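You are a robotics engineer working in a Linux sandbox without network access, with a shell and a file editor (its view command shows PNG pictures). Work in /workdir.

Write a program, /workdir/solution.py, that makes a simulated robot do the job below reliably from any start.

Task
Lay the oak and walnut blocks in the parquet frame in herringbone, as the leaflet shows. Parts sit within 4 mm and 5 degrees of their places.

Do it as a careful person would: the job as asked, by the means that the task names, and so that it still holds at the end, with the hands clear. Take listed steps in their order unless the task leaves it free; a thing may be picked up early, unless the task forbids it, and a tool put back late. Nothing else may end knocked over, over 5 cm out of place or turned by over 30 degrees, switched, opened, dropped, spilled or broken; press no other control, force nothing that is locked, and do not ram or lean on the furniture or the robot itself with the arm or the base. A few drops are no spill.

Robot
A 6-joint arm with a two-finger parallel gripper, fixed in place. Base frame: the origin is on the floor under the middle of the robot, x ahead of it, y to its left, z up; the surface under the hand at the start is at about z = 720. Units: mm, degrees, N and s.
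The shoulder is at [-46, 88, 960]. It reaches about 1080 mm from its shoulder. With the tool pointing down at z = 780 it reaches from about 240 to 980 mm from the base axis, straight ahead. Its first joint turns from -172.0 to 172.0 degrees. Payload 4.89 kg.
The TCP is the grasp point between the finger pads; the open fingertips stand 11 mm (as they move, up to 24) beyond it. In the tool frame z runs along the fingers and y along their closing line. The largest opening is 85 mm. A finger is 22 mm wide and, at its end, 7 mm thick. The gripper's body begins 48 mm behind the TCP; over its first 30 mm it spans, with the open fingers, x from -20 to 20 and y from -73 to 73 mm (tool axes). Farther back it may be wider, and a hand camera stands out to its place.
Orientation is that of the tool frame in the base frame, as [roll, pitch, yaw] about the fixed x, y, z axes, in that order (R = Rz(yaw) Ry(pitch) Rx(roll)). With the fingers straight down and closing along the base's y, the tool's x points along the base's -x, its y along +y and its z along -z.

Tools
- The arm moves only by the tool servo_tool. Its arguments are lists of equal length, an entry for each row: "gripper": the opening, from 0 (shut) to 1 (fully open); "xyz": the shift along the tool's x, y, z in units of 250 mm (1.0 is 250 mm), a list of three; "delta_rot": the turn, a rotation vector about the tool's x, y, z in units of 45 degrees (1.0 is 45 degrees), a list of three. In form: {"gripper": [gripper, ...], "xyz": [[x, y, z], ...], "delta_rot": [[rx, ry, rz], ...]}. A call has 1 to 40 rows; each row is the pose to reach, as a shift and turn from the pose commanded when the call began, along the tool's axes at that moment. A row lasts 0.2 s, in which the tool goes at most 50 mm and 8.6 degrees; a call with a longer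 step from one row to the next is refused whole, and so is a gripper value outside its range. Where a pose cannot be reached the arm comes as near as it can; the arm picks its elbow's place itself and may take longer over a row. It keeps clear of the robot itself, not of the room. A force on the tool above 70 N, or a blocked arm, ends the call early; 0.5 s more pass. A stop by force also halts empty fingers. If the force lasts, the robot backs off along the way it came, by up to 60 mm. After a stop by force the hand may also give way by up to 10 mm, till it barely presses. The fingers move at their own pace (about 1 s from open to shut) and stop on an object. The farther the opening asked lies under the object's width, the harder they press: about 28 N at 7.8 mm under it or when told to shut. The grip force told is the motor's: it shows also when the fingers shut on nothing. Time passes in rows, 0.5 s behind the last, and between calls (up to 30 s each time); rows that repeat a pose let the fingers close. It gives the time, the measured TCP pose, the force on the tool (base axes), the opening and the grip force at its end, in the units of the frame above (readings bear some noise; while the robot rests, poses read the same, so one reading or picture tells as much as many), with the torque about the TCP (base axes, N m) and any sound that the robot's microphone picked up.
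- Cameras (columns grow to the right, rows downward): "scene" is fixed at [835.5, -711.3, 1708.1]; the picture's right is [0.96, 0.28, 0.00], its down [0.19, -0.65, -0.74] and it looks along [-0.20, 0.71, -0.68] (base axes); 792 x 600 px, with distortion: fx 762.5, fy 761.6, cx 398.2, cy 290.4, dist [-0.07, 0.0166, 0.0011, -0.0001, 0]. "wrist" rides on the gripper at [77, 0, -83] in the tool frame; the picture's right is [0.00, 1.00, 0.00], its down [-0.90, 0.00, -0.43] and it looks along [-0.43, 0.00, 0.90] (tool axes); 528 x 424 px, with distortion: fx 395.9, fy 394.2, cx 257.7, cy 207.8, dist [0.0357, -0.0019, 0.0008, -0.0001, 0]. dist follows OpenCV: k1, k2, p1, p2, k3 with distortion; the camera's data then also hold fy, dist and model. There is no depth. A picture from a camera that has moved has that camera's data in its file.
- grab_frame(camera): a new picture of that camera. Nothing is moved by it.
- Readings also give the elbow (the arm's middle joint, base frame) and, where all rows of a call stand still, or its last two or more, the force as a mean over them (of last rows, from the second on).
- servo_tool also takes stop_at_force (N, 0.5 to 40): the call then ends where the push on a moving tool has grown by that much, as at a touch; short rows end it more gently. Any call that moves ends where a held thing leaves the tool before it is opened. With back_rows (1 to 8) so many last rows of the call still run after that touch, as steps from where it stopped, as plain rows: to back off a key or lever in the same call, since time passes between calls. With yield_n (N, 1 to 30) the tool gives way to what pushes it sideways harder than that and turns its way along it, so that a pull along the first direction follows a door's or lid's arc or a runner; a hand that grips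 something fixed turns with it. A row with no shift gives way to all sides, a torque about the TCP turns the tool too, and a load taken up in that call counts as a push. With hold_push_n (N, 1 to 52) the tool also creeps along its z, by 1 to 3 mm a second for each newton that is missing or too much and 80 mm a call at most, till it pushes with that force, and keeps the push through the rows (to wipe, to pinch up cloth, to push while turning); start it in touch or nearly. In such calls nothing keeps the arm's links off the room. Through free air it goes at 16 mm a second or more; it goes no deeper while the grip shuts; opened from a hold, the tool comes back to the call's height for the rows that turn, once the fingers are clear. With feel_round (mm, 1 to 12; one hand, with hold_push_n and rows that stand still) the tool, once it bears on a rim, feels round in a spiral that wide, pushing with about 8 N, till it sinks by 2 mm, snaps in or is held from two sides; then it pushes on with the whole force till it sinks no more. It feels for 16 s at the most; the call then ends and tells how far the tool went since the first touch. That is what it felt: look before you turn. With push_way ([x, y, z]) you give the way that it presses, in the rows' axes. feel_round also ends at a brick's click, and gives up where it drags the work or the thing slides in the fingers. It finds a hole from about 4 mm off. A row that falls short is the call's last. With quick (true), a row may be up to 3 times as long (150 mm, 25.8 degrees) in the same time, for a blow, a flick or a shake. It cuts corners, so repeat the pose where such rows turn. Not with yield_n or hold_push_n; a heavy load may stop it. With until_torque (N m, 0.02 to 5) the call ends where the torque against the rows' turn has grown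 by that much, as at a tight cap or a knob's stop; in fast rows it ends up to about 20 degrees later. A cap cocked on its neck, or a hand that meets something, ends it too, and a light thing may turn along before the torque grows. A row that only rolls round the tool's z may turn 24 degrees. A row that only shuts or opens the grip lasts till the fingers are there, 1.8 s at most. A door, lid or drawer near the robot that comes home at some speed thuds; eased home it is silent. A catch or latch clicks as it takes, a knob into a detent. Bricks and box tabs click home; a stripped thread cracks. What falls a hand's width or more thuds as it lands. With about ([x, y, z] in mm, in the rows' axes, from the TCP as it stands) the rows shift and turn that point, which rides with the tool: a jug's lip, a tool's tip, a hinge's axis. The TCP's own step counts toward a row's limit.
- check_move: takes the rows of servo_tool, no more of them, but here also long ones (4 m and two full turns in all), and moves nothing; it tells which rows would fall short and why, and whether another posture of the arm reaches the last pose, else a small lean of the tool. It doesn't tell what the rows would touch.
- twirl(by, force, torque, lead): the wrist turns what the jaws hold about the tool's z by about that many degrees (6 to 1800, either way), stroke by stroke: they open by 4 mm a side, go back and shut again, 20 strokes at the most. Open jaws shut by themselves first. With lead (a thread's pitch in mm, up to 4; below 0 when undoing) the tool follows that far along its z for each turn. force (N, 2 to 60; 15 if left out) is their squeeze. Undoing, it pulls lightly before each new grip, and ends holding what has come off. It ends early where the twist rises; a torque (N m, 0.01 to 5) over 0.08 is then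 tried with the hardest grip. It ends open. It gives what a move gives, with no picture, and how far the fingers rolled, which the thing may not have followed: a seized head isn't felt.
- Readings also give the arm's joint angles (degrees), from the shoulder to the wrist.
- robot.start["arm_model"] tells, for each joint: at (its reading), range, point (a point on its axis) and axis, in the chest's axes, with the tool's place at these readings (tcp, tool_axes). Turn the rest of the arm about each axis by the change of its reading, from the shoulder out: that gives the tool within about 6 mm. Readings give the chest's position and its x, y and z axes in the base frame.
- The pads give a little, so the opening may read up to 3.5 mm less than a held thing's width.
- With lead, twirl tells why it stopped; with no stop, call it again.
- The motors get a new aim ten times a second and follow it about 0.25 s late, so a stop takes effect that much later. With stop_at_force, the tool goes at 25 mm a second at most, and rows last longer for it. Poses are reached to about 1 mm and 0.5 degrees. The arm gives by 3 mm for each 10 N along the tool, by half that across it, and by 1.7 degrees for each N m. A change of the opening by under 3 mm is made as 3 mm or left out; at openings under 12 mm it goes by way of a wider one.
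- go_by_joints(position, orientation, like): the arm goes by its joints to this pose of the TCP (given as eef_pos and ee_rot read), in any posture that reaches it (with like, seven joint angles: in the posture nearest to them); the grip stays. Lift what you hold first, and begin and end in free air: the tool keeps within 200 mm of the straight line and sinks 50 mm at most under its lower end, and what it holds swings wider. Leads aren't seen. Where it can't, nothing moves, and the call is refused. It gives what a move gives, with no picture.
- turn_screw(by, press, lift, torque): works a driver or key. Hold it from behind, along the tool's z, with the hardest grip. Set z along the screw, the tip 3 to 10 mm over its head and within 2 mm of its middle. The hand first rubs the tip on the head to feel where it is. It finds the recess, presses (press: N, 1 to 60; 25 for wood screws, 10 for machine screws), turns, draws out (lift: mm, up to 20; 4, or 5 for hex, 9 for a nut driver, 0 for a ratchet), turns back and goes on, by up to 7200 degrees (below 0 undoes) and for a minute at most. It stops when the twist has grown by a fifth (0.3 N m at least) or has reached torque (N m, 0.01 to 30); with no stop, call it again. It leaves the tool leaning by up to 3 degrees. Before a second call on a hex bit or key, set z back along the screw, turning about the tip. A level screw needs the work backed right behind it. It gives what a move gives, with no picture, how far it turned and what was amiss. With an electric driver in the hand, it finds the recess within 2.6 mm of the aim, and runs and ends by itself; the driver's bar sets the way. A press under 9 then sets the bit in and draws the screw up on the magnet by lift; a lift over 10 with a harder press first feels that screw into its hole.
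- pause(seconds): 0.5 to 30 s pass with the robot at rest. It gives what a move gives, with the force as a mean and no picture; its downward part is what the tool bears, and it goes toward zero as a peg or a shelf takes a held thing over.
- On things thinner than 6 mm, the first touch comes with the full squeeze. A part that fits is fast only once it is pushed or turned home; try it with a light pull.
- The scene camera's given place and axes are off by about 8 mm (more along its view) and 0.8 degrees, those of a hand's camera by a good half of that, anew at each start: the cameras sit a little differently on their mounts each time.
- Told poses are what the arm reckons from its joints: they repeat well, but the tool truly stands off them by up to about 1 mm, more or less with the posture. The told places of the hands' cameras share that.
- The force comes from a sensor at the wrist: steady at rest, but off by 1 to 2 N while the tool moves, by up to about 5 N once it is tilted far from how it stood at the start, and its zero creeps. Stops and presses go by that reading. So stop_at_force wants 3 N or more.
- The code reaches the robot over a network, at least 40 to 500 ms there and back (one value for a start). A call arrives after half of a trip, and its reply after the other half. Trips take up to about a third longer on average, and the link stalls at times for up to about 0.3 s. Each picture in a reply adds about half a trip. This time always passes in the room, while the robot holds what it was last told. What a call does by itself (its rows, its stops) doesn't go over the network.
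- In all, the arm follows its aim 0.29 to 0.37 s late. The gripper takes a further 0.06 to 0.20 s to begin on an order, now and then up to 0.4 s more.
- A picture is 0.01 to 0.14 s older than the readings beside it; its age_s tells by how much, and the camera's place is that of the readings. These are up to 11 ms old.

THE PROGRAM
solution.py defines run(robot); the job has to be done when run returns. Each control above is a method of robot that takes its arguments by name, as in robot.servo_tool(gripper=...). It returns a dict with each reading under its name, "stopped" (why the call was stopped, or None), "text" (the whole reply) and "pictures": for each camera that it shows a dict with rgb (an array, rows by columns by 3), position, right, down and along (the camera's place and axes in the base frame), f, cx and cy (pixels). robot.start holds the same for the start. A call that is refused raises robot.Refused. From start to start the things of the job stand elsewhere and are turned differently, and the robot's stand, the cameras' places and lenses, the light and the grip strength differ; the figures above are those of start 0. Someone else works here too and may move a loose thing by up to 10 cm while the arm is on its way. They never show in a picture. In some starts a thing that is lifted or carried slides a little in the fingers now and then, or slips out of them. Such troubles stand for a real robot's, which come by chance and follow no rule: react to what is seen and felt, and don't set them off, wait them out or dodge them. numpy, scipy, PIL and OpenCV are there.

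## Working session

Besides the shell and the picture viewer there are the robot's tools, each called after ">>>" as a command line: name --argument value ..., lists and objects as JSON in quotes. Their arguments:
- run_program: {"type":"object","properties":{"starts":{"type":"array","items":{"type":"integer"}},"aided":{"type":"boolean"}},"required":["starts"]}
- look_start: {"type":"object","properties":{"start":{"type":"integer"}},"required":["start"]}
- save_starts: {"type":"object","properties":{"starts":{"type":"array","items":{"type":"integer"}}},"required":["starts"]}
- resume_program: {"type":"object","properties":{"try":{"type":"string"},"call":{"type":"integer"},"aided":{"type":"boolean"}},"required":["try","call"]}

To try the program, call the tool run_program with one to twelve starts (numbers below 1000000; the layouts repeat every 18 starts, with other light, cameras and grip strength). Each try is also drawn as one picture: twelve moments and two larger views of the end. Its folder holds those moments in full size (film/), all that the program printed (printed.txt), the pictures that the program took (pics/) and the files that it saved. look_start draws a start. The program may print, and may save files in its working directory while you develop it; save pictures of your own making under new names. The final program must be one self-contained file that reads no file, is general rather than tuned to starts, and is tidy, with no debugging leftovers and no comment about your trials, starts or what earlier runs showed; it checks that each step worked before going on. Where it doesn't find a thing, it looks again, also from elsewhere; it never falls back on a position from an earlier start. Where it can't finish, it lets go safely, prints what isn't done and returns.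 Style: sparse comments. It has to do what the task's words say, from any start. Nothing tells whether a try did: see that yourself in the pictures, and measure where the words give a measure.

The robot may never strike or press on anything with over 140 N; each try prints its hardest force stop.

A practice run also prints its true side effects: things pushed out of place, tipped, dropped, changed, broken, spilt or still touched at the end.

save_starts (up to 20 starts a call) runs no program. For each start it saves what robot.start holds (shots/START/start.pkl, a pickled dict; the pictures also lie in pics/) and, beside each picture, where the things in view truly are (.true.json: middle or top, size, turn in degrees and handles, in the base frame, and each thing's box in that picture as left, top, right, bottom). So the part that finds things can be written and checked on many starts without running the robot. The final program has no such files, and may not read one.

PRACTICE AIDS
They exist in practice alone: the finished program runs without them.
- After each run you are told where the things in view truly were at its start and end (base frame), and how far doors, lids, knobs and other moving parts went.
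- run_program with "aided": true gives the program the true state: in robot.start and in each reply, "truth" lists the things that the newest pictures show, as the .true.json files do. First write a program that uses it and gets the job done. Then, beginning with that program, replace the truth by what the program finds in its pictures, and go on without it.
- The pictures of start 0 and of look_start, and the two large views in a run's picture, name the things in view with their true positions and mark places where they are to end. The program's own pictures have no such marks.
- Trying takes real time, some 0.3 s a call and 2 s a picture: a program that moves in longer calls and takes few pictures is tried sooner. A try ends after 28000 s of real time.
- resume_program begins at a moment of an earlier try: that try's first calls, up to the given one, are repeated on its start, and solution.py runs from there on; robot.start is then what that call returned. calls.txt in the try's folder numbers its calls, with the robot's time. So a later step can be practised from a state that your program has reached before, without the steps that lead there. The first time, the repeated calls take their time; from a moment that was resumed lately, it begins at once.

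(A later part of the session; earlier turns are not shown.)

```bash
cd /workdir && cat p4_arm.py p5_bench.py
```

```text
# ---------------------------------------------------------------- the arm

class Trouble(Exception):
    """A step did not work."""


class Dropped(Trouble):
    """The block left the fingers at one of these places."""

    def __init__(self, places):
        super().__init__("a block slipped out")
        self.places = places


class Arm:
    def __init__(self, robot):
        self.robot, self.reading = robot, robot.start
        self.aim = self.tool
        self.opening = min(85.0, robot.start["grip_width"])
        self.mount = self.tool.inverse() * camera_pose(robot.start["pictures"]["wrist"])
        self.carrying = False
        model = robot.start["arm_model"]
        joints = np.array(model["point"], float) + robot.start["chest position"]
        tcp = np.array(model["tcp"], float) + robot.start["chest position"]
        across, outward = np.array(model["axis"][1]), np.array(model["axis"][5])
        links = np.diff(joints[[1, 3, 4]], axis=0)
        self.hub = joints[0]
        self.span = np.linalg.norm(links - np.outer(links @ across, across), axis=1).sum()
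        self.offset = (joints[6] - self.hub) @ across
        self.wrist = abs((joints[6] - joints[4]) @ outward)
        self.hand = np.linalg.norm(np.cross(tcp - joints[5], outward))

    @property
    def tool(self):
        return tool_pose(self.reading)

    @property
    def heading(self):
        return bearing(self.aim.R[:, 1]) - 90

    @property
    def lean(self):
        return float(np.degrees(np.arcsin(self.aim.R[:, 2] @ way(self.heading))))

    @property  # DEV
    def force(self):  # DEV
        return np.array(self.reading.get("mean force") or self.reading["ft_force"], float)  # DEV
  # DEV
    def azimuth(self, p):
        """The heading of the arm's own plane when it reaches for p."""
        d = np.asarray(p) - self.hub
        return bearing(d) - np.degrees(np.arcsin(min(1.0, self.offset / flat(d))))

    def reaches(self, p, heading=None, lean=0.0):
        heading = self.azimuth(p) if heading is None else heading
        along = tool_axes(heading, lean)[:, 2]
        wrist = np.asarray(p) - self.hand * along
        azimuth = self.azimuth(wrist)
        across = way(azimuth + 90)
        out = np.cross(along, across)
        end = wrist - self.wrist * out / np.linalg.norm(out) - self.offset * across - self.hub
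        return (np.linalg.norm(end) < self.span - 5 and flat(wrist - self.hub) > 290
                and abs(wrap(heading - azimuth)) < 160)

    def within_reach(self, p, lean=0.0):
        """p, or the nearest point toward the robot that can be reached."""
        p = np.array(p, float)
        back = way(self.azimuth(p)) * (-4 if flat(p - self.hub) > 500 else 4)
        for _ in range(150):
            if self.reaches(p, None, lean):
                break
            p += back
        return p

    def send(self, poses, guard):
        start, back = self.aim.p, self.aim.inverse()
        steps = [back * pose for pose in poses]
        options = {"stop_at_force": guard} if guard else {}
        self.reading = self.robot.servo_tool(
            gripper=[self.opening / 85] * len(steps),
            xyz=[(s.p / 250).tolist() for s in steps],
            delta_rot=[(Rotation.from_matrix(s.R).as_rotvec(degrees=True) / 45).tolist() for s in steps],
            **options)
        self.aim = self.tool if self.reading["stopped"] else poses[-1]
        if self.carrying and self.reading["grip_width"] < THICK / 2:
            self.carrying = False
            raise Dropped([self.tool.p, start, (self.tool.p + start) / 2])
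        if self.reading["stopped"] and not guard:
            raise Trouble("the arm was stopped: " + self.reading["stopped"])
        return bool(self.reading["stopped"])

    def swing(self, a, b):
        """How far the hand turns between two poses, by the way that the wrist allows."""
        first, last = (self.azimuth(p) + wrap(heading - self.azimuth(p)) for p, heading, _ in (a, b))
        return last - first

    def between(self, a, b, count):
        """Even steps from one (TCP, heading, lean) to another."""
        swing = self.swing(a, b)
        return [(a[0] + (b[0] - a[0]) * k, a[1] + swing * k, a[2] + (b[2] - a[2]) * k)
                for k in np.arange(1, count + 1) / count]

    def go(self, p, heading=None, lean=None, opening=None, step=36.0, guard=None, rest=1):
        """Moves in a straight line; with a guard, tells whether a touch ended the move."""
        start = (self.aim.p, self.heading, self.lean)
        goal = (np.array(p, float), start[1] if heading is None else heading, start[2] if lean is None else lean)
        self.opening = self.opening if opening is None else opening
        swing = np.hypot(self.swing(start, goal), goal[2] - start[2])
        count = max(1, int(np.ceil(max(np.linalg.norm(goal[0] - start[0]) / step, swing / 8))))
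        poses = [Pose(q, tool_axes(h, a)) for q, h, a in self.between(start, goal, count)]
        poses += poses[-1:] * rest
        size = 40 if swing < 160 else 18
        for k in range(0, len(poses), size):
            if self.send(poses[k:k + size], guard):
                return True
        return False

    def trust_reading(self):
        """In free air, draws the reckoned aim toward where the tool is told to be."""
        miss = self.aim.inverse() * self.tool
        self.aim = self.aim.nudged(np.r_[miss.p, Rotation.from_matrix(miss.R).as_rotvec(degrees=True)] / 2)

    def fingers(self, opening):
        self.go(self.aim.p, opening=opening, rest=3)

    def look(self):
        picture = self.robot.grab_frame(camera="wrist")["pictures"]["wrist"]
        return View(picture, self.tool * self.mount, self.tool, self.reading["grip_width"])

    def look_from_afar(self):
        picture = self.robot.grab_frame(camera="scene")["pictures"]["scene"]
        return View(picture, camera_pose(picture))


# ---------------------------------------------------------------- the bench

Slot = namedtuple("Slot", "wood column row cells")
# tips: where the fingertips go; plain: the block can be laid straight from this grip
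Grip = namedtuple("Grip", "tips heading width plain")
SLOTS = [Slot(*entry) for entry in PATTERN]


def cells_of(slot):
    across, down = (1, 0) if slot.wood == "oak" else (0, 1)
    return [(slot.column + k * across, slot.row + k * down) for k in range(slot.cells)]


class Bench:
    """What is known of the table: the frame, the loose blocks and what the hand must avoid."""

    def __init__(self, arm):
        self.arm = arm
        self.frame = self.leaflet = self.wall = None
        self.loose, self.laid = [], []
        self.patches = []   # where wood showed but no whole block
        self.bumps = []     # grips on the way to which the fingers met something
        self.ground = np.zeros((0, 2))

    @property
    def table(self):
        return self.frame.p[2] - FLOOR

    def frame_box(self):
        return self.frame.world(box_corners(-OUTER, OUTER, -FRONT, OUTER, -FLOOR, RIM))

    def leaflet_boxes(self):
        half = LEAFLET_WIDTH / 2
        sheet = rectangle(-half, half, 0, LEAFLET_HEIGHT) @ turn("x", LEAFLET_SLOPE).T
        return [self.leaflet.world(np.vstack([rectangle(-half, half, 0, 190), sheet[2:]]))] if self.leaflet else []

    def in_place(self, slot):
        """The slot's block as it lies when all are snug toward the far left corner."""
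        column, row = np.mean(cells_of(slot), 0) + 0.5
        middle = [column * CELL - INNER, INNER - row * CELL, THICK / 2]
        return Block(slot.wood, slot.cells, self.frame * level(middle, 0 if slot.wood == "oak" else 90))

    def laid_boxes(self, margin=1.0):
        return [self.in_place(slot).corners(margin) for slot in self.laid]

    def frame_in(self, view, guess, spread):
        """The frame's pose near a guess, and the share of its edges that the picture shows there."""
        boxes = [guess.world(self.frame.local(box)) for box in self.laid_boxes()]
        return fit_frame([view.without(boxes)], guess, spread)

    def beside(self, slot, across, down):
        """What borders on the slot on that side: "rail", "block" or None."""
        near = {(column + across, row + down) for column, row in cells_of(slot)}
        if any(not 0 <= k < 6 for cell in near for k in cell):
            return "rail"
        return "block" if any(near & set(cells_of(other)) for other in self.laid) else None

    def solids(self, but=()):
        """The outline and the height of all that stands on the table."""
        parts = [(-OUTER, OUTER, -FRONT, OUTER, -FLOOR, 0),
                 (-OUTER, -INNER, -FRONT, OUTER, 0, RIM), (INNER, OUTER, -FRONT, OUTER, 0, RIM),
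                 (-OUTER, OUTER, -FRONT, -INNER, 0, RIM), (-OUTER, OUTER, INNER, OUTER, 0, RIM)]
        boxes = [self.frame.world(box_corners(*part)) for part in parts] + self.leaflet_boxes()
        boxes += self.laid_boxes(0) + [b.corners() for b in self.loose if b not in but]
        return [(footprint(box), box[:, 2].max()) for box in boxes]

    def of_kind(self, kind):
        return [b for b in self.loose if b.kind == kind]

    def missing(self):
        """The kinds of which fewer are known than are still needed."""
        needed = Counter((s.wood, s.cells) for s in SLOTS if s not in self.laid)
        return list(needed - Counter(b.kind for b in self.loose))

    def forget(self, block):
        self.loose = [b for b in self.loose if b is not block]

    def astray(self, block):
        return block.tilt > 1 or block.bottom > self.table + 2

    def settled(self, block):
        """A block with one side nearly flat on a known surface lies just so."""
        p, R = block.pose.p, block.pose.R
        axis = np.abs(R[2]).argmax()
        righting = np.degrees(np.cross(R[:, axis] * np.sign(R[2, axis]), UP))
        angle, height = (6 - block.cells, 2.5) if axis == 2 else (10, 4)
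        for z in self.table + block.half[axis] + np.array([0, FLOOR, FLOOR + THICK, FLOOR + RIM]):
            if np.linalg.norm(righting) < angle and abs(p[2] - z) < height:
                return block.placed(Pose(at_height(p, z), spin(righting) @ R))
        return block

    def note_blocks(self, view):
        """Brings the list of loose blocks up to date with a picture."""
        view = view.without([self.frame_box()] + self.leaflet_boxes())
        found, patches = find_blocks(view, self.table)
        strays = [b.footprint() for b in self.loose if self.astray(b)]
        found = [b for b in found if self.on_bench(b.pose.p) and all(gap(b.footprint(), s) > -6 for s in strays)]
        wood = view.wood()

        def gone(old):
            if any(gap(old.footprint(), new.footprint()) < -6 for new in found):
                return True
            face = grid(old.pose, old.half[0] - 6, old.half[1] - 6, 5.0).reshape(-1, 3)
            return np.mean(view.sees(face) & (view.at(wood, face) < 0.3)) > 0.3

        self.loose = [old for old in self.loose if not gone(old)] + found
        self.patches += [p for p in patches if self.on_bench(p)]
        self.ground = footprint(np.vstack([self.ground, self.frame_box()[:, :2]] + [b.pose.p[:2] for b in found]))

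    def on_bench(self, p):
        x, y, _ = self.frame.local(p)
        return abs(x) < 650 and -260 < y < 480

    def on_known_ground(self, p, margin=0.0):
        return cv2.pointPolygonTest(self.ground.astype(np.float32), (float(p[0]), float(p[1])), True) > margin

    def headroom(self, p, heading, lean=0.0, opening=CELL + GRIP_ROOM, held=None):
        """The room between the hand and the leaflet or the wall."""
        y = opening / 2
        balls = [(0, 0, -85, 43), (0, 0, -135, 43), (0, 0, -185, 45), (0, 0, -245, 60), (-40, 0, -90, 30),
                 (78, 0, -92, 31)]
        for side in (-1, 1):
            balls += [(0, side * (y + 3), 14, 12), (0, side * (y + 8), -12, 16), (0, side * (34 + y / 2), -45, 21)]
        if held:
            balls += [(*held.pose.world([k * (held.half[0] - 17), 0, 0]), 24) for k in (-1, 0, 1)]
        balls = np.array(balls, float)
        points, room = Pose(p, tool_axes(heading, lean)).world(balls[:, :3]), np.full(len(balls), 500.0)
        if self.leaflet:
            q = self.leaflet.local(points) @ turn("x", LEAFLET_SLOPE)
            nearest = np.clip(q, [-LEAFLET_WIDTH / 2, 0, 0], [LEAFLET_WIDTH / 2, LEAFLET_HEIGHT, 0])
            room = np.linalg.norm(q - nearest, axis=1)
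        if self.wall:
            room = np.minimum(room, self.wall.local(points)[:, 0])
        return float((room - balls[:, 3]).min())

    def room_at(self, p, heading, lean=0.0, opening=CELL + GRIP_ROOM):
        """The least headroom on the way down to p; none if that is out of reach."""
        points = [p + z * UP for z in (-2, 32, 64)]
        if not all(self.arm.reaches(q, heading, lean) for q in points[::2]):
            return 0.0
        return min(self.headroom(q, heading, lean, opening) for q in points)

    def grip_at(self, block, hand, solids):
        """The grip with the hand over that spot, and the room that its fingers have; or None."""
        cut = hand.local(block.wires(28))
        cut = cut[np.abs(cut[:, 0]) < 6]
        low, high = cut[:, 1].min(), cut[:, 1].max()
        top = min(cut[cut[:, 1] < low + 3.5, 2].max(), cut[cut[:, 1] > high - 3.5, 2].max())
        hand, y = hand.nudged([0, (low + high) / 2, 0, 0, 0, 0]), (high - low) / 2
        near = [(gap(hand.world(rectangle(-11, 11, s * (y + 1.5), s * (y + GRIP_ROOM / 2 + out))), outline), z - up)
                for outline, z in solids for out, up in ((7, 0), (14, 10)) for s in (-1, 1)]
        floor = max([self.table + 2] + [z + 0.8 for room, z in near if room < 1.5])
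        plain = block.tilt < 1 and abs(2 * y - CELL) < 2 and top - GRIP_DEPTH >= floor
        z = top - GRIP_DEPTH if plain else max(top - 12, floor)
        if 2 * y > 74 or top - z < 5:
            return None
        room = min([8.0] + [room for room, height in near if height > z - 0.5])
        return Grip(at_height(hand.p, z), hand.yaw, 2 * y, plain), room

    def best_grip(self, block, solids=None):
        """How to take the block from above, or None."""
        solids = self.solids([block]) if solids is None else solids
        solids = [(outline, z) for outline, z in solids if gap(outline, block.footprint()) < 28]
        best, choice = -np.inf, None
        for heading in block.lie + 90 * np.arange(4):
            spare = np.ptp(block.corners() @ way(heading)) / 2 - 18
            for shift in (0, -8, 8, -16, 16, -24, 24, -30, 30):
                hand = level(at_height(block.pose.p, 0) + shift * way(heading), heading)
                if abs(shift) > max(spare, 0) or not self.arm.reaches(at_height(hand.p, self.table + 50), heading):
                    continue
                grip, room = self.grip_at(block, hand, solids) or (None, 0)
                if grip is None or any(flat(grip.tips - b.tips) < 6 and abs(wrap(heading - b.heading, 180)) < 10
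                                       for b in self.bumps):
                    continue
                head = self.room_at(grip.tips + tip_length(grip.width) * UP, heading, 0, grip.width + GRIP_ROOM)
                score = (20 * grip.plain + room + min(head, 35) / 4 - abs(shift) / 5 - grip.tips[2] / 2
                         - abs(wrap(heading - self.arm.azimuth(grip.tips))) / 60)
                if head > 8 and score > best:
                    best, choice = score, grip
        return choice

    def touch_pose(self, block, step):
        """Where to press on the block to slide it, with the least lean: (TCP, heading, lean), or None."""
        top = block.top - 7 * step / flat(step)
        azimuth = self.arm.azimuth(top)
        for lean in (0, 12, 18, 24, 30, 36, 42):
            for heading in azimuth + np.array([0, -20, 20, -45, 45, -90, 90]):
                p = top - tool_axes(heading, lean) @ [11 if lean else 0, 0, tip_length(TOUCH_OPENING)]
                if self.room_at(p, heading, lean, TOUCH_OPENING) > 8:
                    return p, heading, lean
        return None

    def slides(self, block):
        """Straight slides of the block, the shortest first, each with the loose blocks in its way."""
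        shape = block.footprint()
        things = [(b, b.footprint()) for b in self.loose if b is not block]
        things += [(None, outline) for outline, z in self.solids(self.loose) if z > block.bottom + 3]
        things = [(b, o, min(5.0, gap(shape, o) - 1)) for b, o in things if gap(shape, o) < 180]
        for length in range(15, 170, 12):
            for angle in range(0, 360, 15):
                step = length * way(self.frame.yaw + angle)
                if not self.on_known_ground(block.pose.p + step, -8):
                    continue
                swept = footprint(np.vstack([shape, shape + step[:2]]))
                hits = [b for b, o, need in things if gap(swept, o) < need]
                if None not in hits:
                    yield step, swept, hits

    def plan_slide(self, block):
        """Which block to slide, and how, so that this one can be gripped or at least has more room; or None."""
        def can_slide(b, step):
            pose = self.touch_pose(b, step)
            return pose and all(self.room_at(pose[0] + k * step, *pose[1:], TOUCH_OPENING) > 8 for k in (0.5, 1))

        def frees(step, without):
            moved = block.placed(Pose(block.pose.p + step * (1 - 7 / flat(step)), block.pose.R))
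            return self.best_grip(moved, self.solids([block] + without)) and can_slide(block, step)

        slides = list(self.slides(block))
        for step, _, hits in slides:
            if not hits and frees(step, []):
                return block, step
        for step, swept, hits in sorted(slides, key=lambda s: len(s[2])):
            if hits and frees(step, hits):
                for aside, _, more in self.slides(hits[0]):
                    if not more and gap(swept, hits[0].footprint() + aside[:2]) > 14 and can_slide(hits[0], aside):
                        return hits[0], aside
        others = [outline for outline, z in self.solids([block]) if z > block.bottom + 3]
        for step, _, hits in sorted(slides, key=lambda s: -min(gap(block.footprint() + s[0][:2], o) for o in others)):
            if not hits and can_slide(block, step):
                return block, step
        return None

    def plan_topple(self, block):
        """For a block that stands on its side on the table: the TCP, the heading and the way to tip it; or None."""
        if block.tilt < 80 or block.bottom > self.table + 3:
            return None
        half = np.ptp(block.corners() @ way(block.lie)) / 2
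        for toward in block.lie + np.array([90, -90]):
            spot = level(block.top, toward)
            fall = spot.world(rectangle(THICK / 2, block.top[2] - self.table + 23, -half, half))
            p = spot.world([THICK / 2 + 6, 0, tip_length(TOUCH_OPENING)])
            if self.on_known_ground(fall.mean(0), -8) and all(gap(fall, o) > 4 for o, _ in self.solids([block])):
                for heading in (toward, toward + 180):
                    if all(self.room_at(p + k * way(toward), heading, 0, TOUCH_OPENING) > 8 for k in (0, 26)):
                        return p, heading, way(toward)
        return None

    def free_spot(self):
        """Where on the table, and how turned, a block has the most room."""
        solids, best = self.solids(), (-np.inf,)
        for p in grid(self.frame, 450, 240, 30.0).reshape(-1, 3):
            for heading in self.arm.azimuth(p) + np.array([0, -45, 45, 90]):
                if self.on_known_ground(p, 15) and self.room_at(p + 20 * UP, heading, 0, 85) > 25:
                    outline = level(p, heading).world(rectangle(-60, 60, -35, 35))
                    score = min(45, *(gap(outline, o) for o, _ in solids)) - flat(p - self.frame.p) / 50
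                    best = max(best, (score, p, heading), key=lambda entry: entry[0])
        if len(best) == 1:
            raise Trouble("there is no free spot on the table")
        return best[1:]
```

```bash
cd /workdir && cat p6_job.py
```

```text
# ---------------------------------------------------------------- the job

class Job:
    def __init__(self, robot):
        self.arm = Arm(robot)
        self.bench = Bench(self.arm)
        self.held = None    # the block in the fingers, with its pose in the tool's axes
        self.grain = 0      # the bearing of its grain from its own x
        self.plain = False  # whether it can be laid straight from this grip
        self.traces = []    # where to look for blocks that were lost from sight
        self.doubts = []    # finds that the pictures bear out only in part
        self.blanks = []    # where a block seemed to be but the fingers found none

    @property
    def frame(self):
        return self.bench.frame

    def rise(self):
        """Straight up, until the hand and what it holds are above everything."""
        arm, z = self.arm, self.bench.table + CRUISE
        if self.held:
            hang = self.held.placed(Pose(np.zeros(3), arm.aim.R) * self.held.pose).bottom
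            z = max(z, self.frame.p[2] + THICK + 14 - hang)
        if arm.aim.p[2] < z - 3:
            arm.go(arm.within_reach(at_height(arm.aim.p, z), arm.lean), step=15 if self.held else 25, rest=0)

    def travel(self, p, heading, lean=0.0, opening=None):
        """Goes there above the blocks, round the leaflet if need be, and comes down from above."""
        arm, bench = self.arm, self.bench
        opening = arm.opening if opening is None else opening
        if flat(p - arm.aim.p) > 35 or abs(wrap(heading - arm.heading)) > 10:
            self.rise()
        start, wide = (arm.aim.p, arm.heading, arm.lean), max(opening, arm.opening)
        goal = (at_height(p, max(p[2], min(start[0][2], bench.table + CRUISE))), heading, lean)

        def room(route):
            return min(bench.headroom(*pose, wide, self.held)
                       for a, b in zip([start] + route, route) for pose in arm.between(a, b, 12))

        def toward_robot(pose, distance, turned):
            return arm.within_reach(pose[0] - distance * self.frame.R[:, 1], turned[2]), turned[1], turned[2]

        routes = [[goal]]
        for distance in (0, 70, 140, 210):
            routes += [[toward_robot(goal, distance, goal), goal], [toward_robot(start, distance, start), goal],
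                       [toward_robot(start, distance, start), toward_robot(goal, distance, goal), goal]]
        enough = min(25, bench.headroom(*start, wide, self.held), bench.headroom(*goal, wide, self.held)) - 2
        route = next((r for r in routes if room(r) >= enough), None) or max(routes, key=room)
        for stop in route:
            arm.go(*stop, opening=opening, step=24 if self.held else 42)
        if np.linalg.norm(arm.tool.p - goal[0]) > 6:
            raise Trouble("the arm fell short")
        if goal[0][2] > p[2] + 1:
            arm.go(p, step=20)
        arm.trust_reading()

    def without_held(self, view):
        return view.without([self.held.placed(view.tool * self.held.pose).corners(2)]) if self.held else view

    def look(self):
        return self.without_held(self.arm.look())

    @property
    def clear_opening(self):
        """The opening that hides least of a picture, unless a block is held."""
        return 0 if self.held else 85

    def look_over(self, point, height, heading=None):
        """A picture with the point near its middle, from about that height above the table."""
        heading = self.arm.azimuth(point) if heading is None else heading
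        p = self.arm.within_reach(at_height(point, self.bench.table + height) - way(heading) * (0.3 * height - 35))
        for _ in range(30):
            if self.bench.headroom(p, heading, 0, 85) > 20:
                break
            p = self.arm.within_reach(p + 0.08 * at_height(self.frame.world([0, -100, 0]) - p, 0))
        self.travel(p, heading, opening=self.clear_opening)
        return self.look()

    def feel(self, point, heading, above=13, force=3.5):
        """How far over the point the fingertips meet something, or None."""
        p = point + tip_length(TOUCH_OPENING) * UP
        self.travel(p + above * UP, heading, 0, TOUCH_OPENING)
        if self.arm.go(p - 7 * UP, step=1.6, guard=force, rest=0):
            return self.arm.tool.p[2] - p[2]
        return None

    # ------------------------------------------------------------ getting to know the bench

    def find_frame(self):
        """The frame's rough pose, from the scene camera and then from above it."""
        arm, ahead = self.arm, np.array([550.0, 100.0, self.frame.p[2] if self.frame else TABLE + FLOOR])
        arm.go(arm.within_reach(at_height(arm.aim.p, TABLE + 320)), opening=self.clear_opening)
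        guess, score, _ = spot_frame(arm.look_from_afar(), ahead, 650)
        for place in [guess.p] + [ahead + [0, y, 0] for y in (250, 0, -250)]:
            azimuth = arm.azimuth(place)
            arm.go(arm.within_reach(at_height(place, TABLE + 320) - 70 * way(azimuth)), azimuth, 0)
            for look, around, reach in ((self.look, place, 250), (arm.look_from_afar, ahead, 650)):
                guess, score, label = spot_frame(look(), around, reach)
                print("  spot", guess.p.round(), round(guess.yaw), round(score, 2), round(label, 2))  # DEV
                if score > 0.5 and label > 0.1 and (not self.frame or abs(wrap(guess.yaw - self.frame.yaw)) < 60):
                    self.bench.frame = guess
                    return
        raise Trouble("the frame was not found")

    def measure_frame(self):
        """Feels the frame's height, then finds its exact pose and how the hand's camera truly sits."""
        heading = self.frame.yaw + 90
        height = self.feel(self.frame.p, heading, 18)
        if height is None or height > 8:
            raise Trouble("the frame's floor was not felt")
        self.bench.frame = Pose(self.frame.p + height * UP, self.frame.R)
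        views = [self.look_over(self.frame.world([x, 0, 0]), above, heading + turned)
                 for x, above, turned in ((0, 200, 90), (-85, 240, 0), (85, 240, 0), (0, 170, -90))]
        frame, mount, share = calibrate(views, self.frame, self.arm.mount)
        print("frame", frame.p.round(1), round(frame.yaw, 2), mount.p.round(1), round(share, 2))  # DEV
        if share < 0.7:
            raise Trouble("the frame's edges do not fit the pictures")
        self.bench.frame, self.arm.mount = frame, mount

    def survey(self):
        arm, bench, views = self.arm, self.bench, []
        for x, y in ((310, -140), (300, 60), (0, -140), (-310, -140), (-300, 60)):
            self.travel(arm.within_reach(self.frame.world([x, y, 290])), self.frame.yaw + 90, opening=85)
            views.append(arm.look())
        leaflet, strength = find_leaflet(views, self.frame)
        bench.leaflet = leaflet if strength > 0.1 else bench.leaflet
        wall, strength = find_wall(views[3:], self.frame)
        bench.wall = wall if strength > 0.1 else bench.wall
        bench.patches = []
        for view in views:
            bench.note_blocks(view)
        print("survey", len(bench.loose), self.frame.local(leaflet.p).round(), round(strength, 2), bench.missing())  # DEV

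    def check_frame(self):
        """Follows the frame, which may have been moved; gives a picture of it."""
        for _ in range(4):
            view, old = self.look_over(self.frame.world([0, -10, 0]), 215, self.frame.yaw + 90), self.frame
            frame, share = self.bench.frame_in(view, old, (4, 4, 1.5))
            if share < 0.72:
                shifts = (0, -7, 7, -14, 14)
                frame, share = max((self.bench.frame_in(view, slid(old, [x, y, 0]), (5, 5, 3.5))
                                    for x in shifts for y in shifts), key=lambda fit: fit[1])
            print("  frame", self.frame.local(frame.p)[:2].round(1), round(frame.yaw - self.frame.yaw, 2), round(share, 2))  # DEV
            still = flat(frame.p - old.p) < 3 and abs(wrap(frame.yaw - old.yaw)) < 1
            if share < (0.55 if still else 0.65):
                self.find_frame()
                continue
            self.bench.frame = frame
            if still:
                return view
        raise Trouble("the frame was lost from sight")

    # ------------------------------------------------------------ finding a block

    def look_for_missing(self, places):
        """Looks near these places for the blocks that are missing, however they may lie."""
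        bench, done = self.bench, []
        for place in places:
            if not bench.missing() or any(flat(place - p) < 60 for p in done):
                continue
            done.append(place)
            views = [self.look_over(place, 210, self.arm.azimuth(place) + turned) for turned in (0, 80, -80)]
            for view in views:
                bench.note_blocks(view)
            # From one side alone, a block that stands on its edge can pass for a flat one.
            bench.loose = [b for b in bench.loose if flat(b.pose.p - place) > 100 or bench.astray(b)
                           or b.fitted(views, [2, 2, 0, 0, 0, 2], 6).support(views) > 0.9]
            for kind in bench.missing() * 2:
                if kind in bench.missing():
                    stray = bench.settled(find_stray(views, kind, place, bench.solids(), bench.table))
                    if all(np.linalg.norm(stray.pose.p - p) > 12 for p in self.blanks):
                        (bench.loose if stray.share > 0.85 else self.doubts).append(stray)

    def search_widely(self, kind):
        bench = self.bench
        self.survey()
        for x, y in ((-400, -60), (-380, 180), (-170, 130), (170, 130), (380, 180), (400, -60), (0, -160)):
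            if not bench.of_kind(kind):
                bench.note_blocks(self.look_over(self.frame.world([x, y, 0]), 260))
        patches = [p for p in bench.patches if all(flat(p - b.pose.p) > 15 for b in bench.loose)]
        for place in [self.frame.p] + sorted(patches, key=lambda p: flat(p - self.frame.p))[:10]:
            if not bench.of_kind(kind):
                self.look_for_missing([place])

    def choose(self, slot):
        """A block that has gone astray comes first, else the nearest one that suits the slot."""
        bench, kind = self.bench, (slot.wood, slot.cells)
        self.doubts = []
        if self.traces:
            self.check_frame()
            self.look_for_missing(self.traces)
            self.traces = []
        for block in bench.loose + self.doubts:
            if block.share > 0.6 and self.nearly_in(block, slot):
                return block
        if not bench.of_kind(kind):
            self.search_widely(kind)
        if not bench.of_kind(kind):
            doubts = [b for b in self.doubts if b.kind == kind and b.share > 0.6]
            bench.loose += sorted(doubts, key=lambda b: -b.share)[:1]
        blocks = [b for b in bench.loose if bench.astray(b)] or bench.of_kind(kind)
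        if not blocks:
            self.blanks = []
            raise Trouble(f"no {Block(*kind, None)} is in sight")
        return min(blocks, key=lambda b: flat(b.pose.p - self.frame.p) + (0 if bench.best_grip(b) else 1000))

    def lose(self, block, *places):
        self.bench.forget(block)
        self.traces += places or [block.pose.p]

    def see_again(self, block, view):
        """The block as a new picture shows it, or None if it is no longer there."""
        bench = self.bench
        upright = block.pose.R[2] ** 2
        seen = block.fitted([view], 3 * np.r_[1 - upright, upright], 14)
        if bench.astray(block):
            there = seen.support([view]) > 0.6
        else:
            there = seen.support([view]) > 0.8 and seen.wood_in(view) == block.wood
        print("  again", block, block.pose.local(seen.pose.p).round(1), round(seen.support([view]), 2), seen.wood_in(view))  # DEV
        bench.note_blocks(view)
        bench.loose = [b for b in bench.loose if b is not block and not (there and flat(b.pose.p - seen.pose.p) < 12)]
        if not there:
            self.lose(block)
            return None
        bench.loose.append(seen)
        return seen

    # ------------------------------------------------------------ moving a block about

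    def drag(self, p, heading, lean, step):
        """Presses lightly with the fingertips, the TCP at p, and draws what is under them along."""
        arm = self.arm
        self.travel(p + 14 * UP, heading, lean, TOUCH_OPENING)
        touched = arm.go(p - 6 * UP, step=1.6, guard=3.5, rest=0)
        print("  drag", touched, (arm.tool.p - p).round(1), step.round(), lean, arm.force)  # DEV
        if touched and abs(arm.tool.p[2] - p[2]) < 5:
            arm.go(arm.aim.p - 2.2 * UP)
            print("   pressed", (arm.tool.p - p).round(1), arm.force)  # DEV
            arm.go(arm.aim.p + step, step=4, guard=12)
            print("   drawn", (arm.tool.p - p).round(1), arm.force, arm.reading["stopped"])  # DEV
        self.rise()

    def slide(self, block):
        """Slides the block, or one that is in its way, so that it can be gripped."""
        bench = self.bench
        block = self.see_again(block, self.look_over(block.pose.p, 170))
        if block is None or bench.best_grip(block):
            return
        plan = bench.plan_slide(block)
        if plan is None:
            self.lose(block)
            raise Trouble(f"the {block} cannot be reached")
        block, step = plan
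        self.drag(*bench.touch_pose(block, step), step)
        self.lose(block, block.pose.p + step, block.pose.p)

    def topple(self, block, p, heading, direction):
        self.drag(p, heading, 0, 26 * direction - 5 * UP)
        self.lose(block)

    def pick(self, block, grip):
        arm, bench = self.arm, self.bench
        self.travel(grip.tips + 87 * UP, grip.heading, opening=grip.width + GRIP_ROOM)
        view = arm.look()
        block = self.see_again(block, view)
        grip = block and bench.best_grip(block)
        if not grip:
            return
        p = grip.tips + tip_length(grip.width) * UP
        if abs(wrap(grip.heading - arm.heading)) > 10:
            self.travel(at_height(p, arm.aim.p[2]), grip.heading, opening=grip.width + GRIP_ROOM)
        arm.go(p + 30 * UP, grip.heading, 0, grip.width + GRIP_ROOM)
        arm.trust_reading()
        touched = arm.go(p, step=4, guard=5)
        if not touched:
            arm.fingers(0)
        width = arm.reading["grip_width"]
        print("  grip", block, block.pose.p.round(1), grip.plain, round(grip.width, 1), touched, width, (arm.tool.p - p).round(1))  # DEV
        if touched or width < THICK - 4:
            arm.fingers(grip.width + GRIP_ROOM)
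            self.rise()
            self.lose(block)
            if touched:
                bench.bumps.append(grip)
            else:
                self.blanks.append(block.pose.p)
            return
        pose, self.plain = arm.tool.inverse() * block.pose, grip.plain and abs(width - CELL) < 2
        self.held = block.placed(Pose(pose.p * [1, 0, 1], np.diag([-1.0, 1, -1])) if self.plain else pose)
        self.grain = 90 * round((block.grain_in(view) - grip.heading) / 90)
        arm.carrying, self.blanks, bench.bumps = True, [], []
        bench.forget(block)

    def release(self):
        self.arm.carrying, self.held = False, None
        self.arm.fingers(min(85, self.arm.reading["grip_width"] + GRIP_ROOM))

    def put_down(self):
        """Sets the held block on a free spot of the table."""
        arm, bench = self.arm, self.bench
        self.rise()
        spot, heading = bench.free_spot()
        up = self.held.pose.R[:, 2] * -np.sign(self.held.pose.R[2, 2])
        lean = float(np.clip(np.degrees(np.arctan2(-up[0], -up[2])), -20, 20)) * (abs(up[2]) > 0.6)
        print("  put down", spot.round(), round(lean))  # DEV
        self.travel(at_height(spot, arm.aim.p[2]), heading, lean)
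        arm.go(at_height(spot, bench.table + tip_length(0) + 4), step=2.5, guard=4, rest=0)
        self.release()
        self.rise()
        self.traces.insert(0, spot)

    # ------------------------------------------------------------ laying it

    def see_held(self, view):
        """Measures how the block sits in the fingers, and whether it can be laid like that."""
        expected = self.held.placed(view.tool * self.held.pose)
        still = expected.fitted([view], [0.6, 0.6, 0.3, 0.2, 0.3, 0.6], 5)
        slid_to = max((expected.placed(expected.pose.nudged([x, 0, 0, 0, pitch, 0]))
                       .fitted([view], [4, 0.6, 3, 0.2, 4, 0.6], 16)
                       for x in (0, -6, 6, -14, 14) for pitch in (0, -8, 8)), key=lambda b: b.support([view]))
        seen = slid_to if slid_to.support([view]) > still.support([view]) + 0.12 else still
        change = expected.pose.inverse() * seen.pose  # DEV
        print("  held", "SLID" * (seen is slid_to), change.p.round(1), Rotation.from_matrix(change.R).as_rotvec(degrees=True).round(1), round(still.support([view]), 2), round(slid_to.support([view]), 2))  # DEV
        self.held = seen.placed(view.tool.inverse() * seen.pose)
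        depth = -self.held.pose.local([0, 0, tip_length(CELL)])[2] + THICK / 2
        self.plain = seen.support([view]) > 0.55 and self.held.tilt < 7 and 2.5 < depth < GRIP_DEPTH + 2.5

    def hand_for(self, slot, offset):
        """The TCP, heading and lean that hold the block level at that offset from its place."""
        place = self.bench.in_place(slot).pose
        azimuth = self.arm.azimuth(self.frame.p)
        yaw = azimuth + wrap(place.yaw - self.grain - azimuth, 180)
        tool = level(place.p + offset, yaw) * self.held.pose.inverse()
        heading = bearing(tool.R[:, 1]) - 90
        return tool.p, heading, float(np.degrees(np.arcsin(tool.R[:, 2] @ way(heading))))

    def hover(self, slot):
        """Holds the block over its place; tells whether the frame shows there as expected."""
        self.rise()
        self.travel(*self.hand_for(slot, (THICK + 16) * UP))
        view = self.arm.look()
        self.see_held(view)
        frame, share = self.bench.frame_in(self.without_held(view), self.frame, (1.5, 1.5, 0.25))
        print("  hover", self.frame.local(frame.p)[:2].round(1), round(frame.yaw - self.frame.yaw, 2), round(share, 2))  # DEV
        if share > 0.62:
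            self.bench.frame = frame
        return share > 0.62

    def snug(self, direction, distance):
        """Slides the held block until it touches, at last so slowly that the frame stays put."""
        arm, start = self.arm, self.arm.aim.p
        for reach, step in ((distance - 1.3, 0.8), (distance + 3.5, 0.15)):
            if reach > 0 and arm.go(start + direction * reach, step=step, guard=3, rest=0):
                break
        print("   snug", bool(arm.reading["stopped"]), step, round((arm.tool.p - start) @ direction - distance, 1), (self.frame.R.T @ arm.force).round(1))  # DEV

    def insert(self, slot, play):
        """Lowers the held block beside its place and slides it home; tells whether it went in."""
        arm, bench = self.arm, self.bench
        offset, across, high, low = np.zeros(3), np.zeros(3), [], []
        for home, side in ((-self.frame.R[:, 0], (1, 0)), (self.frame.R[:, 1], (0, 1))):
            behind, ahead = bench.beside(slot, *side), bench.beside(slot, -side[0], -side[1])
            if behind != "block":
                offset -= play * home
                (high if behind else low).append((home, play))
            elif ahead == "rail":
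                offset += play * home
                across -= (play + 1) * home
                low.append((home, 1.0))
        self.travel(*self.hand_for(slot, offset + 26 * UP))
        # First between the rim's height and that of the laid blocks, then below the rim.
        if arm.go(self.hand_for(slot, offset + 15 * UP)[0], step=2.5, guard=5):
            return False
        if across.any():
            arm.go(arm.aim.p + across, step=0.8, guard=3)
        for direction, distance in high:
            self.snug(direction, distance)
        tips = self.frame.p[2] + THICK + 1.0 + 11 * abs(np.sin(np.radians(arm.lean)))
        if arm.go(at_height(arm.aim.p, tips + tip_length(CELL)), step=1.5, guard=6):
            print("   down touched", arm.force)  # DEV
            if self.held.placed(arm.tool * self.held.pose).bottom > self.frame.p[2] + RIM - 2:
                return False
        for direction, distance in low:
            self.snug(direction, distance)
        print("   at", (self.frame.R.T @ (arm.tool.world(self.held.pose.p) - bench.in_place(slot).pose.p)).round(1))  # DEV
        return True

    def lay(self, slot):
        """Carries the held block to its place and lets it go there; tells whether that worked."""
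        for play in PLAYS:
            if (play > PLAYS[0] or not self.hover(slot)) and self.plain:
                self.check_frame()
                self.hover(slot)
            if self.plain and self.insert(slot, play):
                self.release()
                self.arm.go(self.arm.aim.p + 13 * UP, step=7, rest=0)
                self.seat(slot, self.bench.in_place(slot), self.arm.heading)
                return True
        return False

    def seat(self, slot, block, heading):
        """Counts the block as laid if it is felt to lie flat and is seen in its place."""
        bench = self.bench
        self.lose(block)
        height = self.feel(block.top, heading)
        if height is not None and 1.2 < height < 10:
            self.feel(block.top, heading, force=15)
            height = self.feel(block.top, heading)
        print("   top", height and round(height, 1))  # DEV
        if height is None:
            self.blanks.append(block.pose.p)
        if height is None or abs(height) > 1.5:
            return
        bench.laid.append(slot)
        view = self.check_frame()
        place = bench.in_place(slot)
        seen = place.fitted([view], [5, 5, 0, 0, 0, 3], 14)
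        print("  laid", place.pose.local(seen.pose.p)[:2].round(1), round(place.support([view]), 2), round(seen.support([view]), 2))  # DEV
        if flat(seen.pose.p - place.pose.p) > 3 and seen.support([view]) > max(0.7, place.support([view]) + 0.3):
            bench.laid.remove(slot)
            bench.loose.append(seen)
        for other in list(bench.laid):
            if bench.in_place(other).wood_in(view) != other.wood:
                print("! wrong wood", other)  # DEV
                height = self.feel(bench.in_place(other).top, self.frame.yaw + 90, 45)
                if height is None:
                    bench.laid.remove(other)
        bench.note_blocks(view)
        if slot in bench.laid:
            self.traces = []

    def nearly_in(self, block, slot):
        place = self.bench.in_place(slot)
        turned = abs(wrap(block.pose.yaw - place.pose.yaw, 90 if slot.cells == 1 else 180))
        return (block.kind == place.kind and block.tilt < 1 and abs(block.bottom - place.bottom) < 1
                and flat(block.pose.p - place.pose.p) < 12 and turned < 6)

    def slide_home(self, slot, block):
        place = self.bench.in_place(slot)
        step = place.pose.p - block.pose.p
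        if flat(step) > 1.5:
            self.drag(block.top + tip_length(TOUCH_OPENING) * UP, block.pose.yaw, 0, step * (1 + 1.5 / flat(step)))
        self.bench.forget(block)
        self.seat(slot, place, place.pose.yaw)

    # ------------------------------------------------------------ the whole

    def advance(self, slot):
        """Does the next thing that the slot needs."""
        bench, kind = self.bench, (slot.wood, slot.cells)
        if self.held:
            if self.held.kind != kind or not self.plain:
                self.put_down()
            elif not self.lay(slot):
                self.traces.append(bench.in_place(slot).pose.p)
                self.put_down()
            return
        block = self.choose(slot)
        topple, grip = bench.plan_topple(block), bench.best_grip(block)
        if self.nearly_in(block, slot):
            self.slide_home(slot, block)
        elif topple:
            self.topple(block, *topple)
        elif grip:
            self.pick(block, grip)
        else:
            self.slide(block)

    def prepare(self):
        self.find_frame()
        self.measure_frame()
        self.survey()

    def open_slots(self):
        return [slot for slot in SLOTS if slot not in self.bench.laid]

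    def work(self):
        """Goes on until all is laid; gives what stopped it otherwise."""
        steps, troubles, ready = Counter(), Counter(), False
        while self.open_slots():
            slot = self.open_slots()[0]
            steps[slot] += 1
            if steps[slot] > 30:
                return "a block would not go in"
            print(tuple(slot), self.arm.reading["time"])  # DEV
            try:
                self.advance(slot) if ready else self.prepare()
                ready = True
            except Dropped as dropped:
                print("! dropped", self.held, dropped.places[0].round())  # DEV
                self.held, self.traces = None, dropped.places + self.traces
            except (Trouble, self.arm.robot.Refused) as trouble:
                print("! trouble", trouble)  # DEV
                troubles[slot] += 1
                if troubles[slot] > 3:
                    return str(trouble)
        return None

    def withdraw(self):
        """Sets down whatever is held and takes the hand clear."""
        try:
            if self.held:
                self.put_down()
        except (Trouble, self.arm.robot.Refused):
            self.release()
        if self.frame:
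            self.rise()
            self.travel(self.arm.within_reach(self.frame.world([0, -120, 260])), self.frame.yaw + 90, opening=85)


def run(robot):
    job = Job(robot)
    reason = job.work()
    try:
        job.withdraw()
    except (Trouble, robot.Refused) as trouble:
        print("The hand could not be taken clear:", trouble)
    if reason:
        print(f"Not done, as {reason}. Still to lay:")
        for slot in job.open_slots():
            print(f"  {Block(slot.wood, slot.cells, None)} at column {slot.column + 1}, row {slot.row + 1}")
    else:
        print("All 16 blocks are laid.")
```

```bash
cd /workdir && cat dev.py x1.py mk.sh rs.py ed.py lg.sh t11.py
```

```text
import pickle as _pk, builtins as _bi
_LOG = None
_run, _look = run, Arm.look
_SHOTS = []
def print(*a):
    global _LOG
    _LOG = _LOG or open("log.txt", "w")
    _bi.print(*a, file=_LOG, flush=True)
    if str(a[0]).startswith(("Not", "All", "The", "  long", "  short", "  square")): _bi.print(*a)
def _look2(self):
    v = _look(self)
    job = _JOB[0]; b = job.bench
    P = lambda q: q and (q.p, q.R)
    _SHOTS.append(dict(rgb=v.rgb.astype("u1"), f=v.f, c=v.c, dist=v.dist, pose=P(v.pose), tool=P(v.tool), opening=self.reading["grip_width"],
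                       time=self.reading["time"], frame=P(b.frame), leaflet=P(b.leaflet), laid=[tuple(x) for x in b.laid],
                       held=job.held and (job.held.wood, job.held.cells, P(job.held.pose))))
    print("      [pic %d]" % (len(_SHOTS) - 1))
    return v
Arm.look = _look2
_JOB = []; _init = Job.__init__
def _init2(self, robot):
    _init(self, robot); _JOB[:] = [self]
Job.__init__ = _init2
def run(robot):
    try:
        _run(robot)
        _check(robot)
    finally:
        for k, s in enumerate(_SHOTS):
            s["rgb"] = cv2.imencode(".png", s["rgb"])[1]
        _pk.dump(_SHOTS, open("shots.pkl", "wb"))


INJECT = 0.0
SHIFT = 0.0
_lay, _rng, _DONE = Job.lay, np.random.default_rng(), set()
def _lay2(self, slot):
    arm, bench = self.arm, self.bench
    if slot not in _DONE and _rng.random() < INJECT:
        _DONE.add(slot)
        place = bench.in_place(slot).pose
        self.rise()
        goal = self.hand_for(slot, (THICK + 16) * UP)
        path = arm.between((arm.aim.p, arm.heading, arm.lean), goal, 60)
        near = [q for q in path if np.abs(self.frame.local(q[0])[:2]).max() < 165 and bench.headroom(*q, 50, self.held) > 20] or [goal]
        q = near[_rng.integers(len(near))]
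        d = goal[0] - arm.aim.p; d /= np.linalg.norm(d)
        self.travel(q[0] - 20 * d, q[1], q[2])
        arm.carrying = False
        arm.go(q[0] + 20 * d, opening=50, step=20)
        arm.fingers(0)
        raise Dropped([q[0] + 45 * d])
    return _lay(self, slot)
Job.lay = _lay2
_stray, _STR = find_stray, []
def find_stray(views, kind, around, solids, table):
    r = _stray(views, kind, around, solids, table)
    truth = _JOB[0].arm.robot.grab_frame(camera="wrist").get("truth")
    _STR.append(dict(n=len(_SHOTS), count=len(views), kind=kind, around=around, solids=solids, table=table, truth=truth, found=r and (r.pose.p, r.pose.R), share=r.share))
    _pk.dump(_STR, open("strays.pkl", "wb"))
    if truth:
        print("  truth", [(t["centre"], t["yaw"], t["tilt"]) for t in truth if t["name"] == repr(Block(*kind, None)) and flat(np.array(t["centre"]) - around) < 130 and (t["tilt"] or all(flat(np.array(t["centre"]) - _JOB[0].bench.in_place(s).pose.p) > 4 for s in _JOB[0].bench.laid))])
    return r

_F0 = []
_measure = Job.measure_frame
def _measure2(self):
    _measure(self); _F0[:] = [self.frame]
Job.measure_frame = _measure2
def _check(robot):
    job = _JOB[0]
    d = _F0[0].inverse() * job.frame
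    _bi.print("time", job.arm.reading["time"], "creep", d.p[:2].round(1), round(d.yaw, 2))
    truth = robot.grab_frame(camera="scene").get("truth")
    if truth:
        worst = []
        for s in SLOTS:
            b = job.bench.in_place(s)
            c = [t for t in truth if t["name"] == repr(b)]
            t = min(c, key=lambda t: flat(np.array(t["centre"]) - b.pose.p))
            worst.append([flat(np.array(t["centre"]) - b.pose.p), abs(t["centre"][2] - 750), abs(wrap(t["yaw"] - b.pose.yaw, 90 if s.cells == 1 else 180)), t["tilt"]])
        _bi.print("worst xy, z, yaw, tilt", np.max(worst, 0).round(1))
_pick, _SH = Job.pick, []
def _pick2(self, block, grip):
    if SHIFT and len(self.bench.laid) in (0, 3, 7, 11, 15) and len(self.bench.laid) not in _SH:
        _SH.append(len(self.bench.laid))
        _pick(self, block, grip)
        size = _rng.choice([8, 20, 50, 100]); a = _rng.uniform(0, 360); t = _rng.uniform(-1, 1) * size / 5
        self.bench.frame = slid(self.frame, [*(size * way(a))[:2], t])
        print("! shifted", size, round(a), round(t))
    else:
        _pick(self, block, grip)
Job.pick = _pick2
NUDGE = 0.0
_seat = Job.seat
def _seat2(self, slot, block, heading):
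    _seat(self, slot, block, heading)
    b = self.bench
    free = [d for d, side in ((self.frame.R[:, 0], (1, 0)), (-self.frame.R[:, 1], (0, 1))) if b.beside(slot, *side) is None]
    if slot in b.laid and free and _rng.random() < NUDGE:
        step = sum(d * _rng.uniform(3, 13) for d in free)
        print("! nudged", (self.frame.R.T @ step).round())
        self.drag(b.in_place(slot).top + tip_length(TOUCH_OPENING) * UP, heading, 0, step)
Job.seat = _seat2

def run(robot):
    job = Job(robot); job.prepare()
    arm, bench = job.arm, job.bench
    solids = bench.solids(); best = (-1e9,)
    for p in grid(job.frame, 450, 240, 20.0).reshape(-1, 3):
        for h in arm.azimuth(p) + np.array([0, -45, 45, 90, -90]):
            if bench.on_known_ground(p, 10) and bench.on_known_ground(p + 100 * way(h), 0) and arm.reaches(p, h, -75):
                o = level(p, h).world(rectangle(-20, 190, -45, 45))
                s = min(min(gap(o, q) for q, _ in solids), bench.headroom(p + 20 * UP, h, -75) - 20)
                if s > best[0]: best = (s, p, h)
    print(best)
    _, p, h = best
    for lean in (-45, -55, -65, -75, 35, 45, 55):
        q, hh = (p, h) if lean < 0 else (p + 130 * way(h), h)
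        job.travel(at_height(q, bench.table + 120), hh, 0, 35)
        arm.go(arm.aim.p, lean=lean)
        t = arm.go(at_height(q, bench.table + 10), step=3, guard=3.5, rest=0)
        a = np.radians(abs(lean))
        print(lean, t, round(arm.tool.p[2] - bench.table, 1), "tips", round(23.4 * np.cos(a) + 11 * np.sin(a), 1), arm.reading["torque"], np.round(arm.reading["joint angles"]))
        robot.grab_frame(camera="scene")
        arm.go(at_height(q, bench.table + 120))
        arm.go(arm.aim.p, lean=0)
cd /workdir; cat p1_geom.py p2_view.py p3_find.py p4_arm.py p5_bench.py p6_job.py > S.py
if [ "$1" = final ]; then grep -v '# DEV$' S.py > solution.py; else cat S.py dev.py > solution.py; fi
python3 -c "import solution"
import pickle, glob, cv2, numpy as np
from S import *
def shots(run):
    d = glob.glob(f'runs/{run}*')[0] if not run.startswith('runs') else run
    return pickle.load(open(d+'/shots.pkl','rb'))
def P(q): return q and Pose(*q)
def view(s):
    rgb = cv2.imdecode(s['rgb'], 1)
    pic = dict(rgb=rgb, f=s['f'][0], fy=s['f'][1], cx=s['c'][0], cy=s['c'][1], dist=s['dist'])
    return View(pic, P(s['pose']), P(s['tool']), s['opening'])
def draw_block(img, v, b, col=(0,255,0), sc=1):
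    for a, c, _ in b.edges(v.pose.p):
        p = (v.pixels(b.pose.world([a, c]))+0.5)*sc-0.5
        cv2.line(img, tuple((p[0]*16).round().astype(int)), tuple((p[1]*16).round().astype(int)), col, 1, cv2.LINE_AA, 4)
def img(v, sc=1, mask=False):
    a = v.rgb.copy()
    if mask: a[v.free < 0.5] *= 0.6
    return cv2.resize(a.astype('u1'), None, fx=sc, fy=sc, interpolation=cv2.INTER_CUBIC)
def save(name, ims, cols=3):
    while len(ims) % cols: ims.append(np.zeros_like(ims[0]))
    cv2.imwrite('v/'+name+'.png', np.vstack([np.hstack(ims[k:k+cols]) for k in range(0,len(ims),cols)])[..., ::-1])
def sheet(run, idx, name='a', cols=3, sc=1):
    S = shots(run); ims=[]
    for i in idx:
        a = img(view(S[i]), sc); cv2.putText(a, str(i), (5,20), 0, 0.7, (255,0,255), 2); ims.append(a)
    save(name, ims, cols)
def sub(f,a,b):
    s=open(f).read(); assert s.count(a)==1,(f,a,s.count(a)); open(f,'w').write(s.replace(a,b))
# compact log: lg.sh run [from-pattern] [lines]
awk '/^\(/{printf "\n%s", $0; next}{gsub(/ +/," "); sub(/ \[pic /,"#"); sub(/^#[0-9]+\]/,substr($0,1,length($0)-1)); printf " |%s", $0}' runs/$1/log.txt | sed 's/ block//g; s/walnut/W/g; s/True/T/g; s/False/F/g' | grep -A${3:-999} -m1 -- "${2:-.}" | cut -c1-${4:-420}
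from rs import *
import re,sys
def grips(run):
    L=open(run+'/log.txt').read().split('\n'); out=[]; k=None; flip=None
    for i,l in enumerate(L):
        m=re.search(r'pic (\d+)',l)
        if m: k=int(m.group(1))
        m=re.match(r'  grip (\w+) (\w+) block \[\s*([\d.]+)\s+([\d.]+)\s+([\d.]+)\s*\] (\w+)',l)
        if m: out.append((k,m.group(1),m.group(2),np.array([float(m.group(j)) for j in (3,4,5)]),m.group(6)=='True'))
    return out
def crop(v,p,w=70,h=70,f=3.0):
    c=v.pixels(p).round().astype(int)
    a=np.pad(v.rgb,((200,200),(200,200),(0,0)))[c[1]+200-h:c[1]+200+h,c[0]+200-w:c[0]+200+w]
    a=(255*(a/255)**0.7).astype('u1')
    return cv2.resize(a,None,fx=f,fy=f,interpolation=cv2.INTER_CUBIC)
if __name__=='__main__':
    ims=[]
    for run in ['runs/011_start11','runs/013_start14']:
        S_=shots(run)
        for k,n,w,p,pl in grips(run):
            if n=='square':
                a=crop(view(S_[k]),p); cv2.putText(a,f'{run[-2:]} {k} {p.round()}',(5,20),0,0.6,(255,0,255),2); ims.append(a)
    save('a',ims,4)
```

```bash
cd /workdir && ls runs && python3 t11.py && cat shots/0/pics/*scene*.true.json | head -c 2500
```

```text
002_start0
003_start0
004_start0
005_start2
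006_start13
006_start14
006_start16
006_start17
006_start6
006_start9
007_start0
008_start1
008_start2
008_start3
008_start4
008_start5
008_start6
008_start7
008_start8
009_start6
009_start7
010_start10
010_start11
010_start9
011_start1
011_start11
011_start12
011_start15
011_start2
011_start8
012_start13
012_start14
012_start15
012_start16
013_start13
013_start14
013_start15
013_start17
014_start8
{"time_s": 0.0, "things": [{"name": "short oak block", "centre": [433.0, 412.0, 730.0], "size": [70.0, 35.0, 20.0], "yaw": 143.0, "tilt": 0, "foot_top_z": [720.0, 740.0], "box": [341, 243, 375, 273]}, {"name": "square oak block", "centre": [320.0, 630.0, 730.0], "size": [35.0, 35.0, 20.0], "yaw": -88.0, "tilt": 0, "foot_top_z": [720.0, 740.0], "box": [331, 181, 352, 199]}, {"name": "long walnut block", "centre": [747.0, 106.0, 730.0], "size": [105.0, 35.0, 20.0], "yaw": -48.0, "tilt": 0, "foot_top_z": [720.0, 740.0], "box": [457, 378, 508, 436]}, {"name": "long walnut block", "centre": [830.0, -1.0, 730.0], "size": [105.0, 35.0, 20.0], "yaw": 49.0, "tilt": 0, "foot_top_z": [720.0, 740.0], "box": [486, 444, 555, 498]}, {"name": "long walnut block", "centre": [762.0, 185.0, 730.0], "size": [105.0, 35.0, 20.0], "yaw": -60.0, "tilt": 0, "foot_top_z": [720.0, 740.0], "box": [480, 347, 520, 402]}, {"name": "short walnut block", "centre": [710.0, 18.0, 730.0], "size": [70.0, 35.0, 20.0], "yaw": -52.0, "tilt": 0, "foot_top_z": [720.0, 740.0], "box": [429, 421, 468, 467]}, {"name": "square walnut block", "centre": [981.0, 264.0, 730.0], "size": [35.0, 35.0, 20.0], "yaw": 141.0, "tilt": 0, "foot_top_z": [720.0, 740.0], "box": [617, 353, 647, 381]}, {"name": "square oak block", "centre": [617.0, 561.0, 730.0], "size": [35.0, 35.0, 20.0], "yaw": 83.0, "tilt": 0, "foot_top_z": [720.0, 740.0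], "box": [453, 220, 475, 240]}, {"name": "short oak block", "centre": [504.0, 621.0, 730.0], "size": [70.0, 35.0, 20.0], "yaw": -116.0, "tilt": 0, "foot_top_z": [720.0, 740.0], "box": [402, 192, 436, 219]}, {"name": "long oak block", "centre": [261.0, 489.0, 730.0], "size": [105.0, 35.0, 20.0], "yaw": -58.0, "tilt": 0, "foot_top_z": [720.0, 740.0], "box": [280, 203, 306, 241]}, {"name": "long oak block", "centre": [519.0, 733.0, 730.0], "size": [105.0, 35.0, 20.0], "yaw": -50.0, "tilt": 0, "foot_top_z": [720.0, 740.0], "box": [422, 163, 456, 196]}, {"name": "long oak block", "centre": [711.0, 437.0, 730.0], "size": [105.0, 35.0, 20.0], "yaw": 129.0, "tilt": 0, "foot_top_z": [720.0, 740.0], "box": [477, 254, 519, 298]}, {"name": "long oak block", "centre": [529.0, 492.0, 730.0], "size": [105.0, 35.0, 20.0], "yaw": -153.0, "tilt": 0, "foot_top_z": [720.0, 740.0], "box": [388, 231, 441, 254]}, {"name": "square walnut block", "centre": [828.0, 351.0, 730.0], "size": [35.0, 35.0, 20.0], "yaw": -51.0, "tilt": 0, "foot_top_z": [720.0, 740.0], "box": [537, 305, 565, 328]}, {"name": "short w
```

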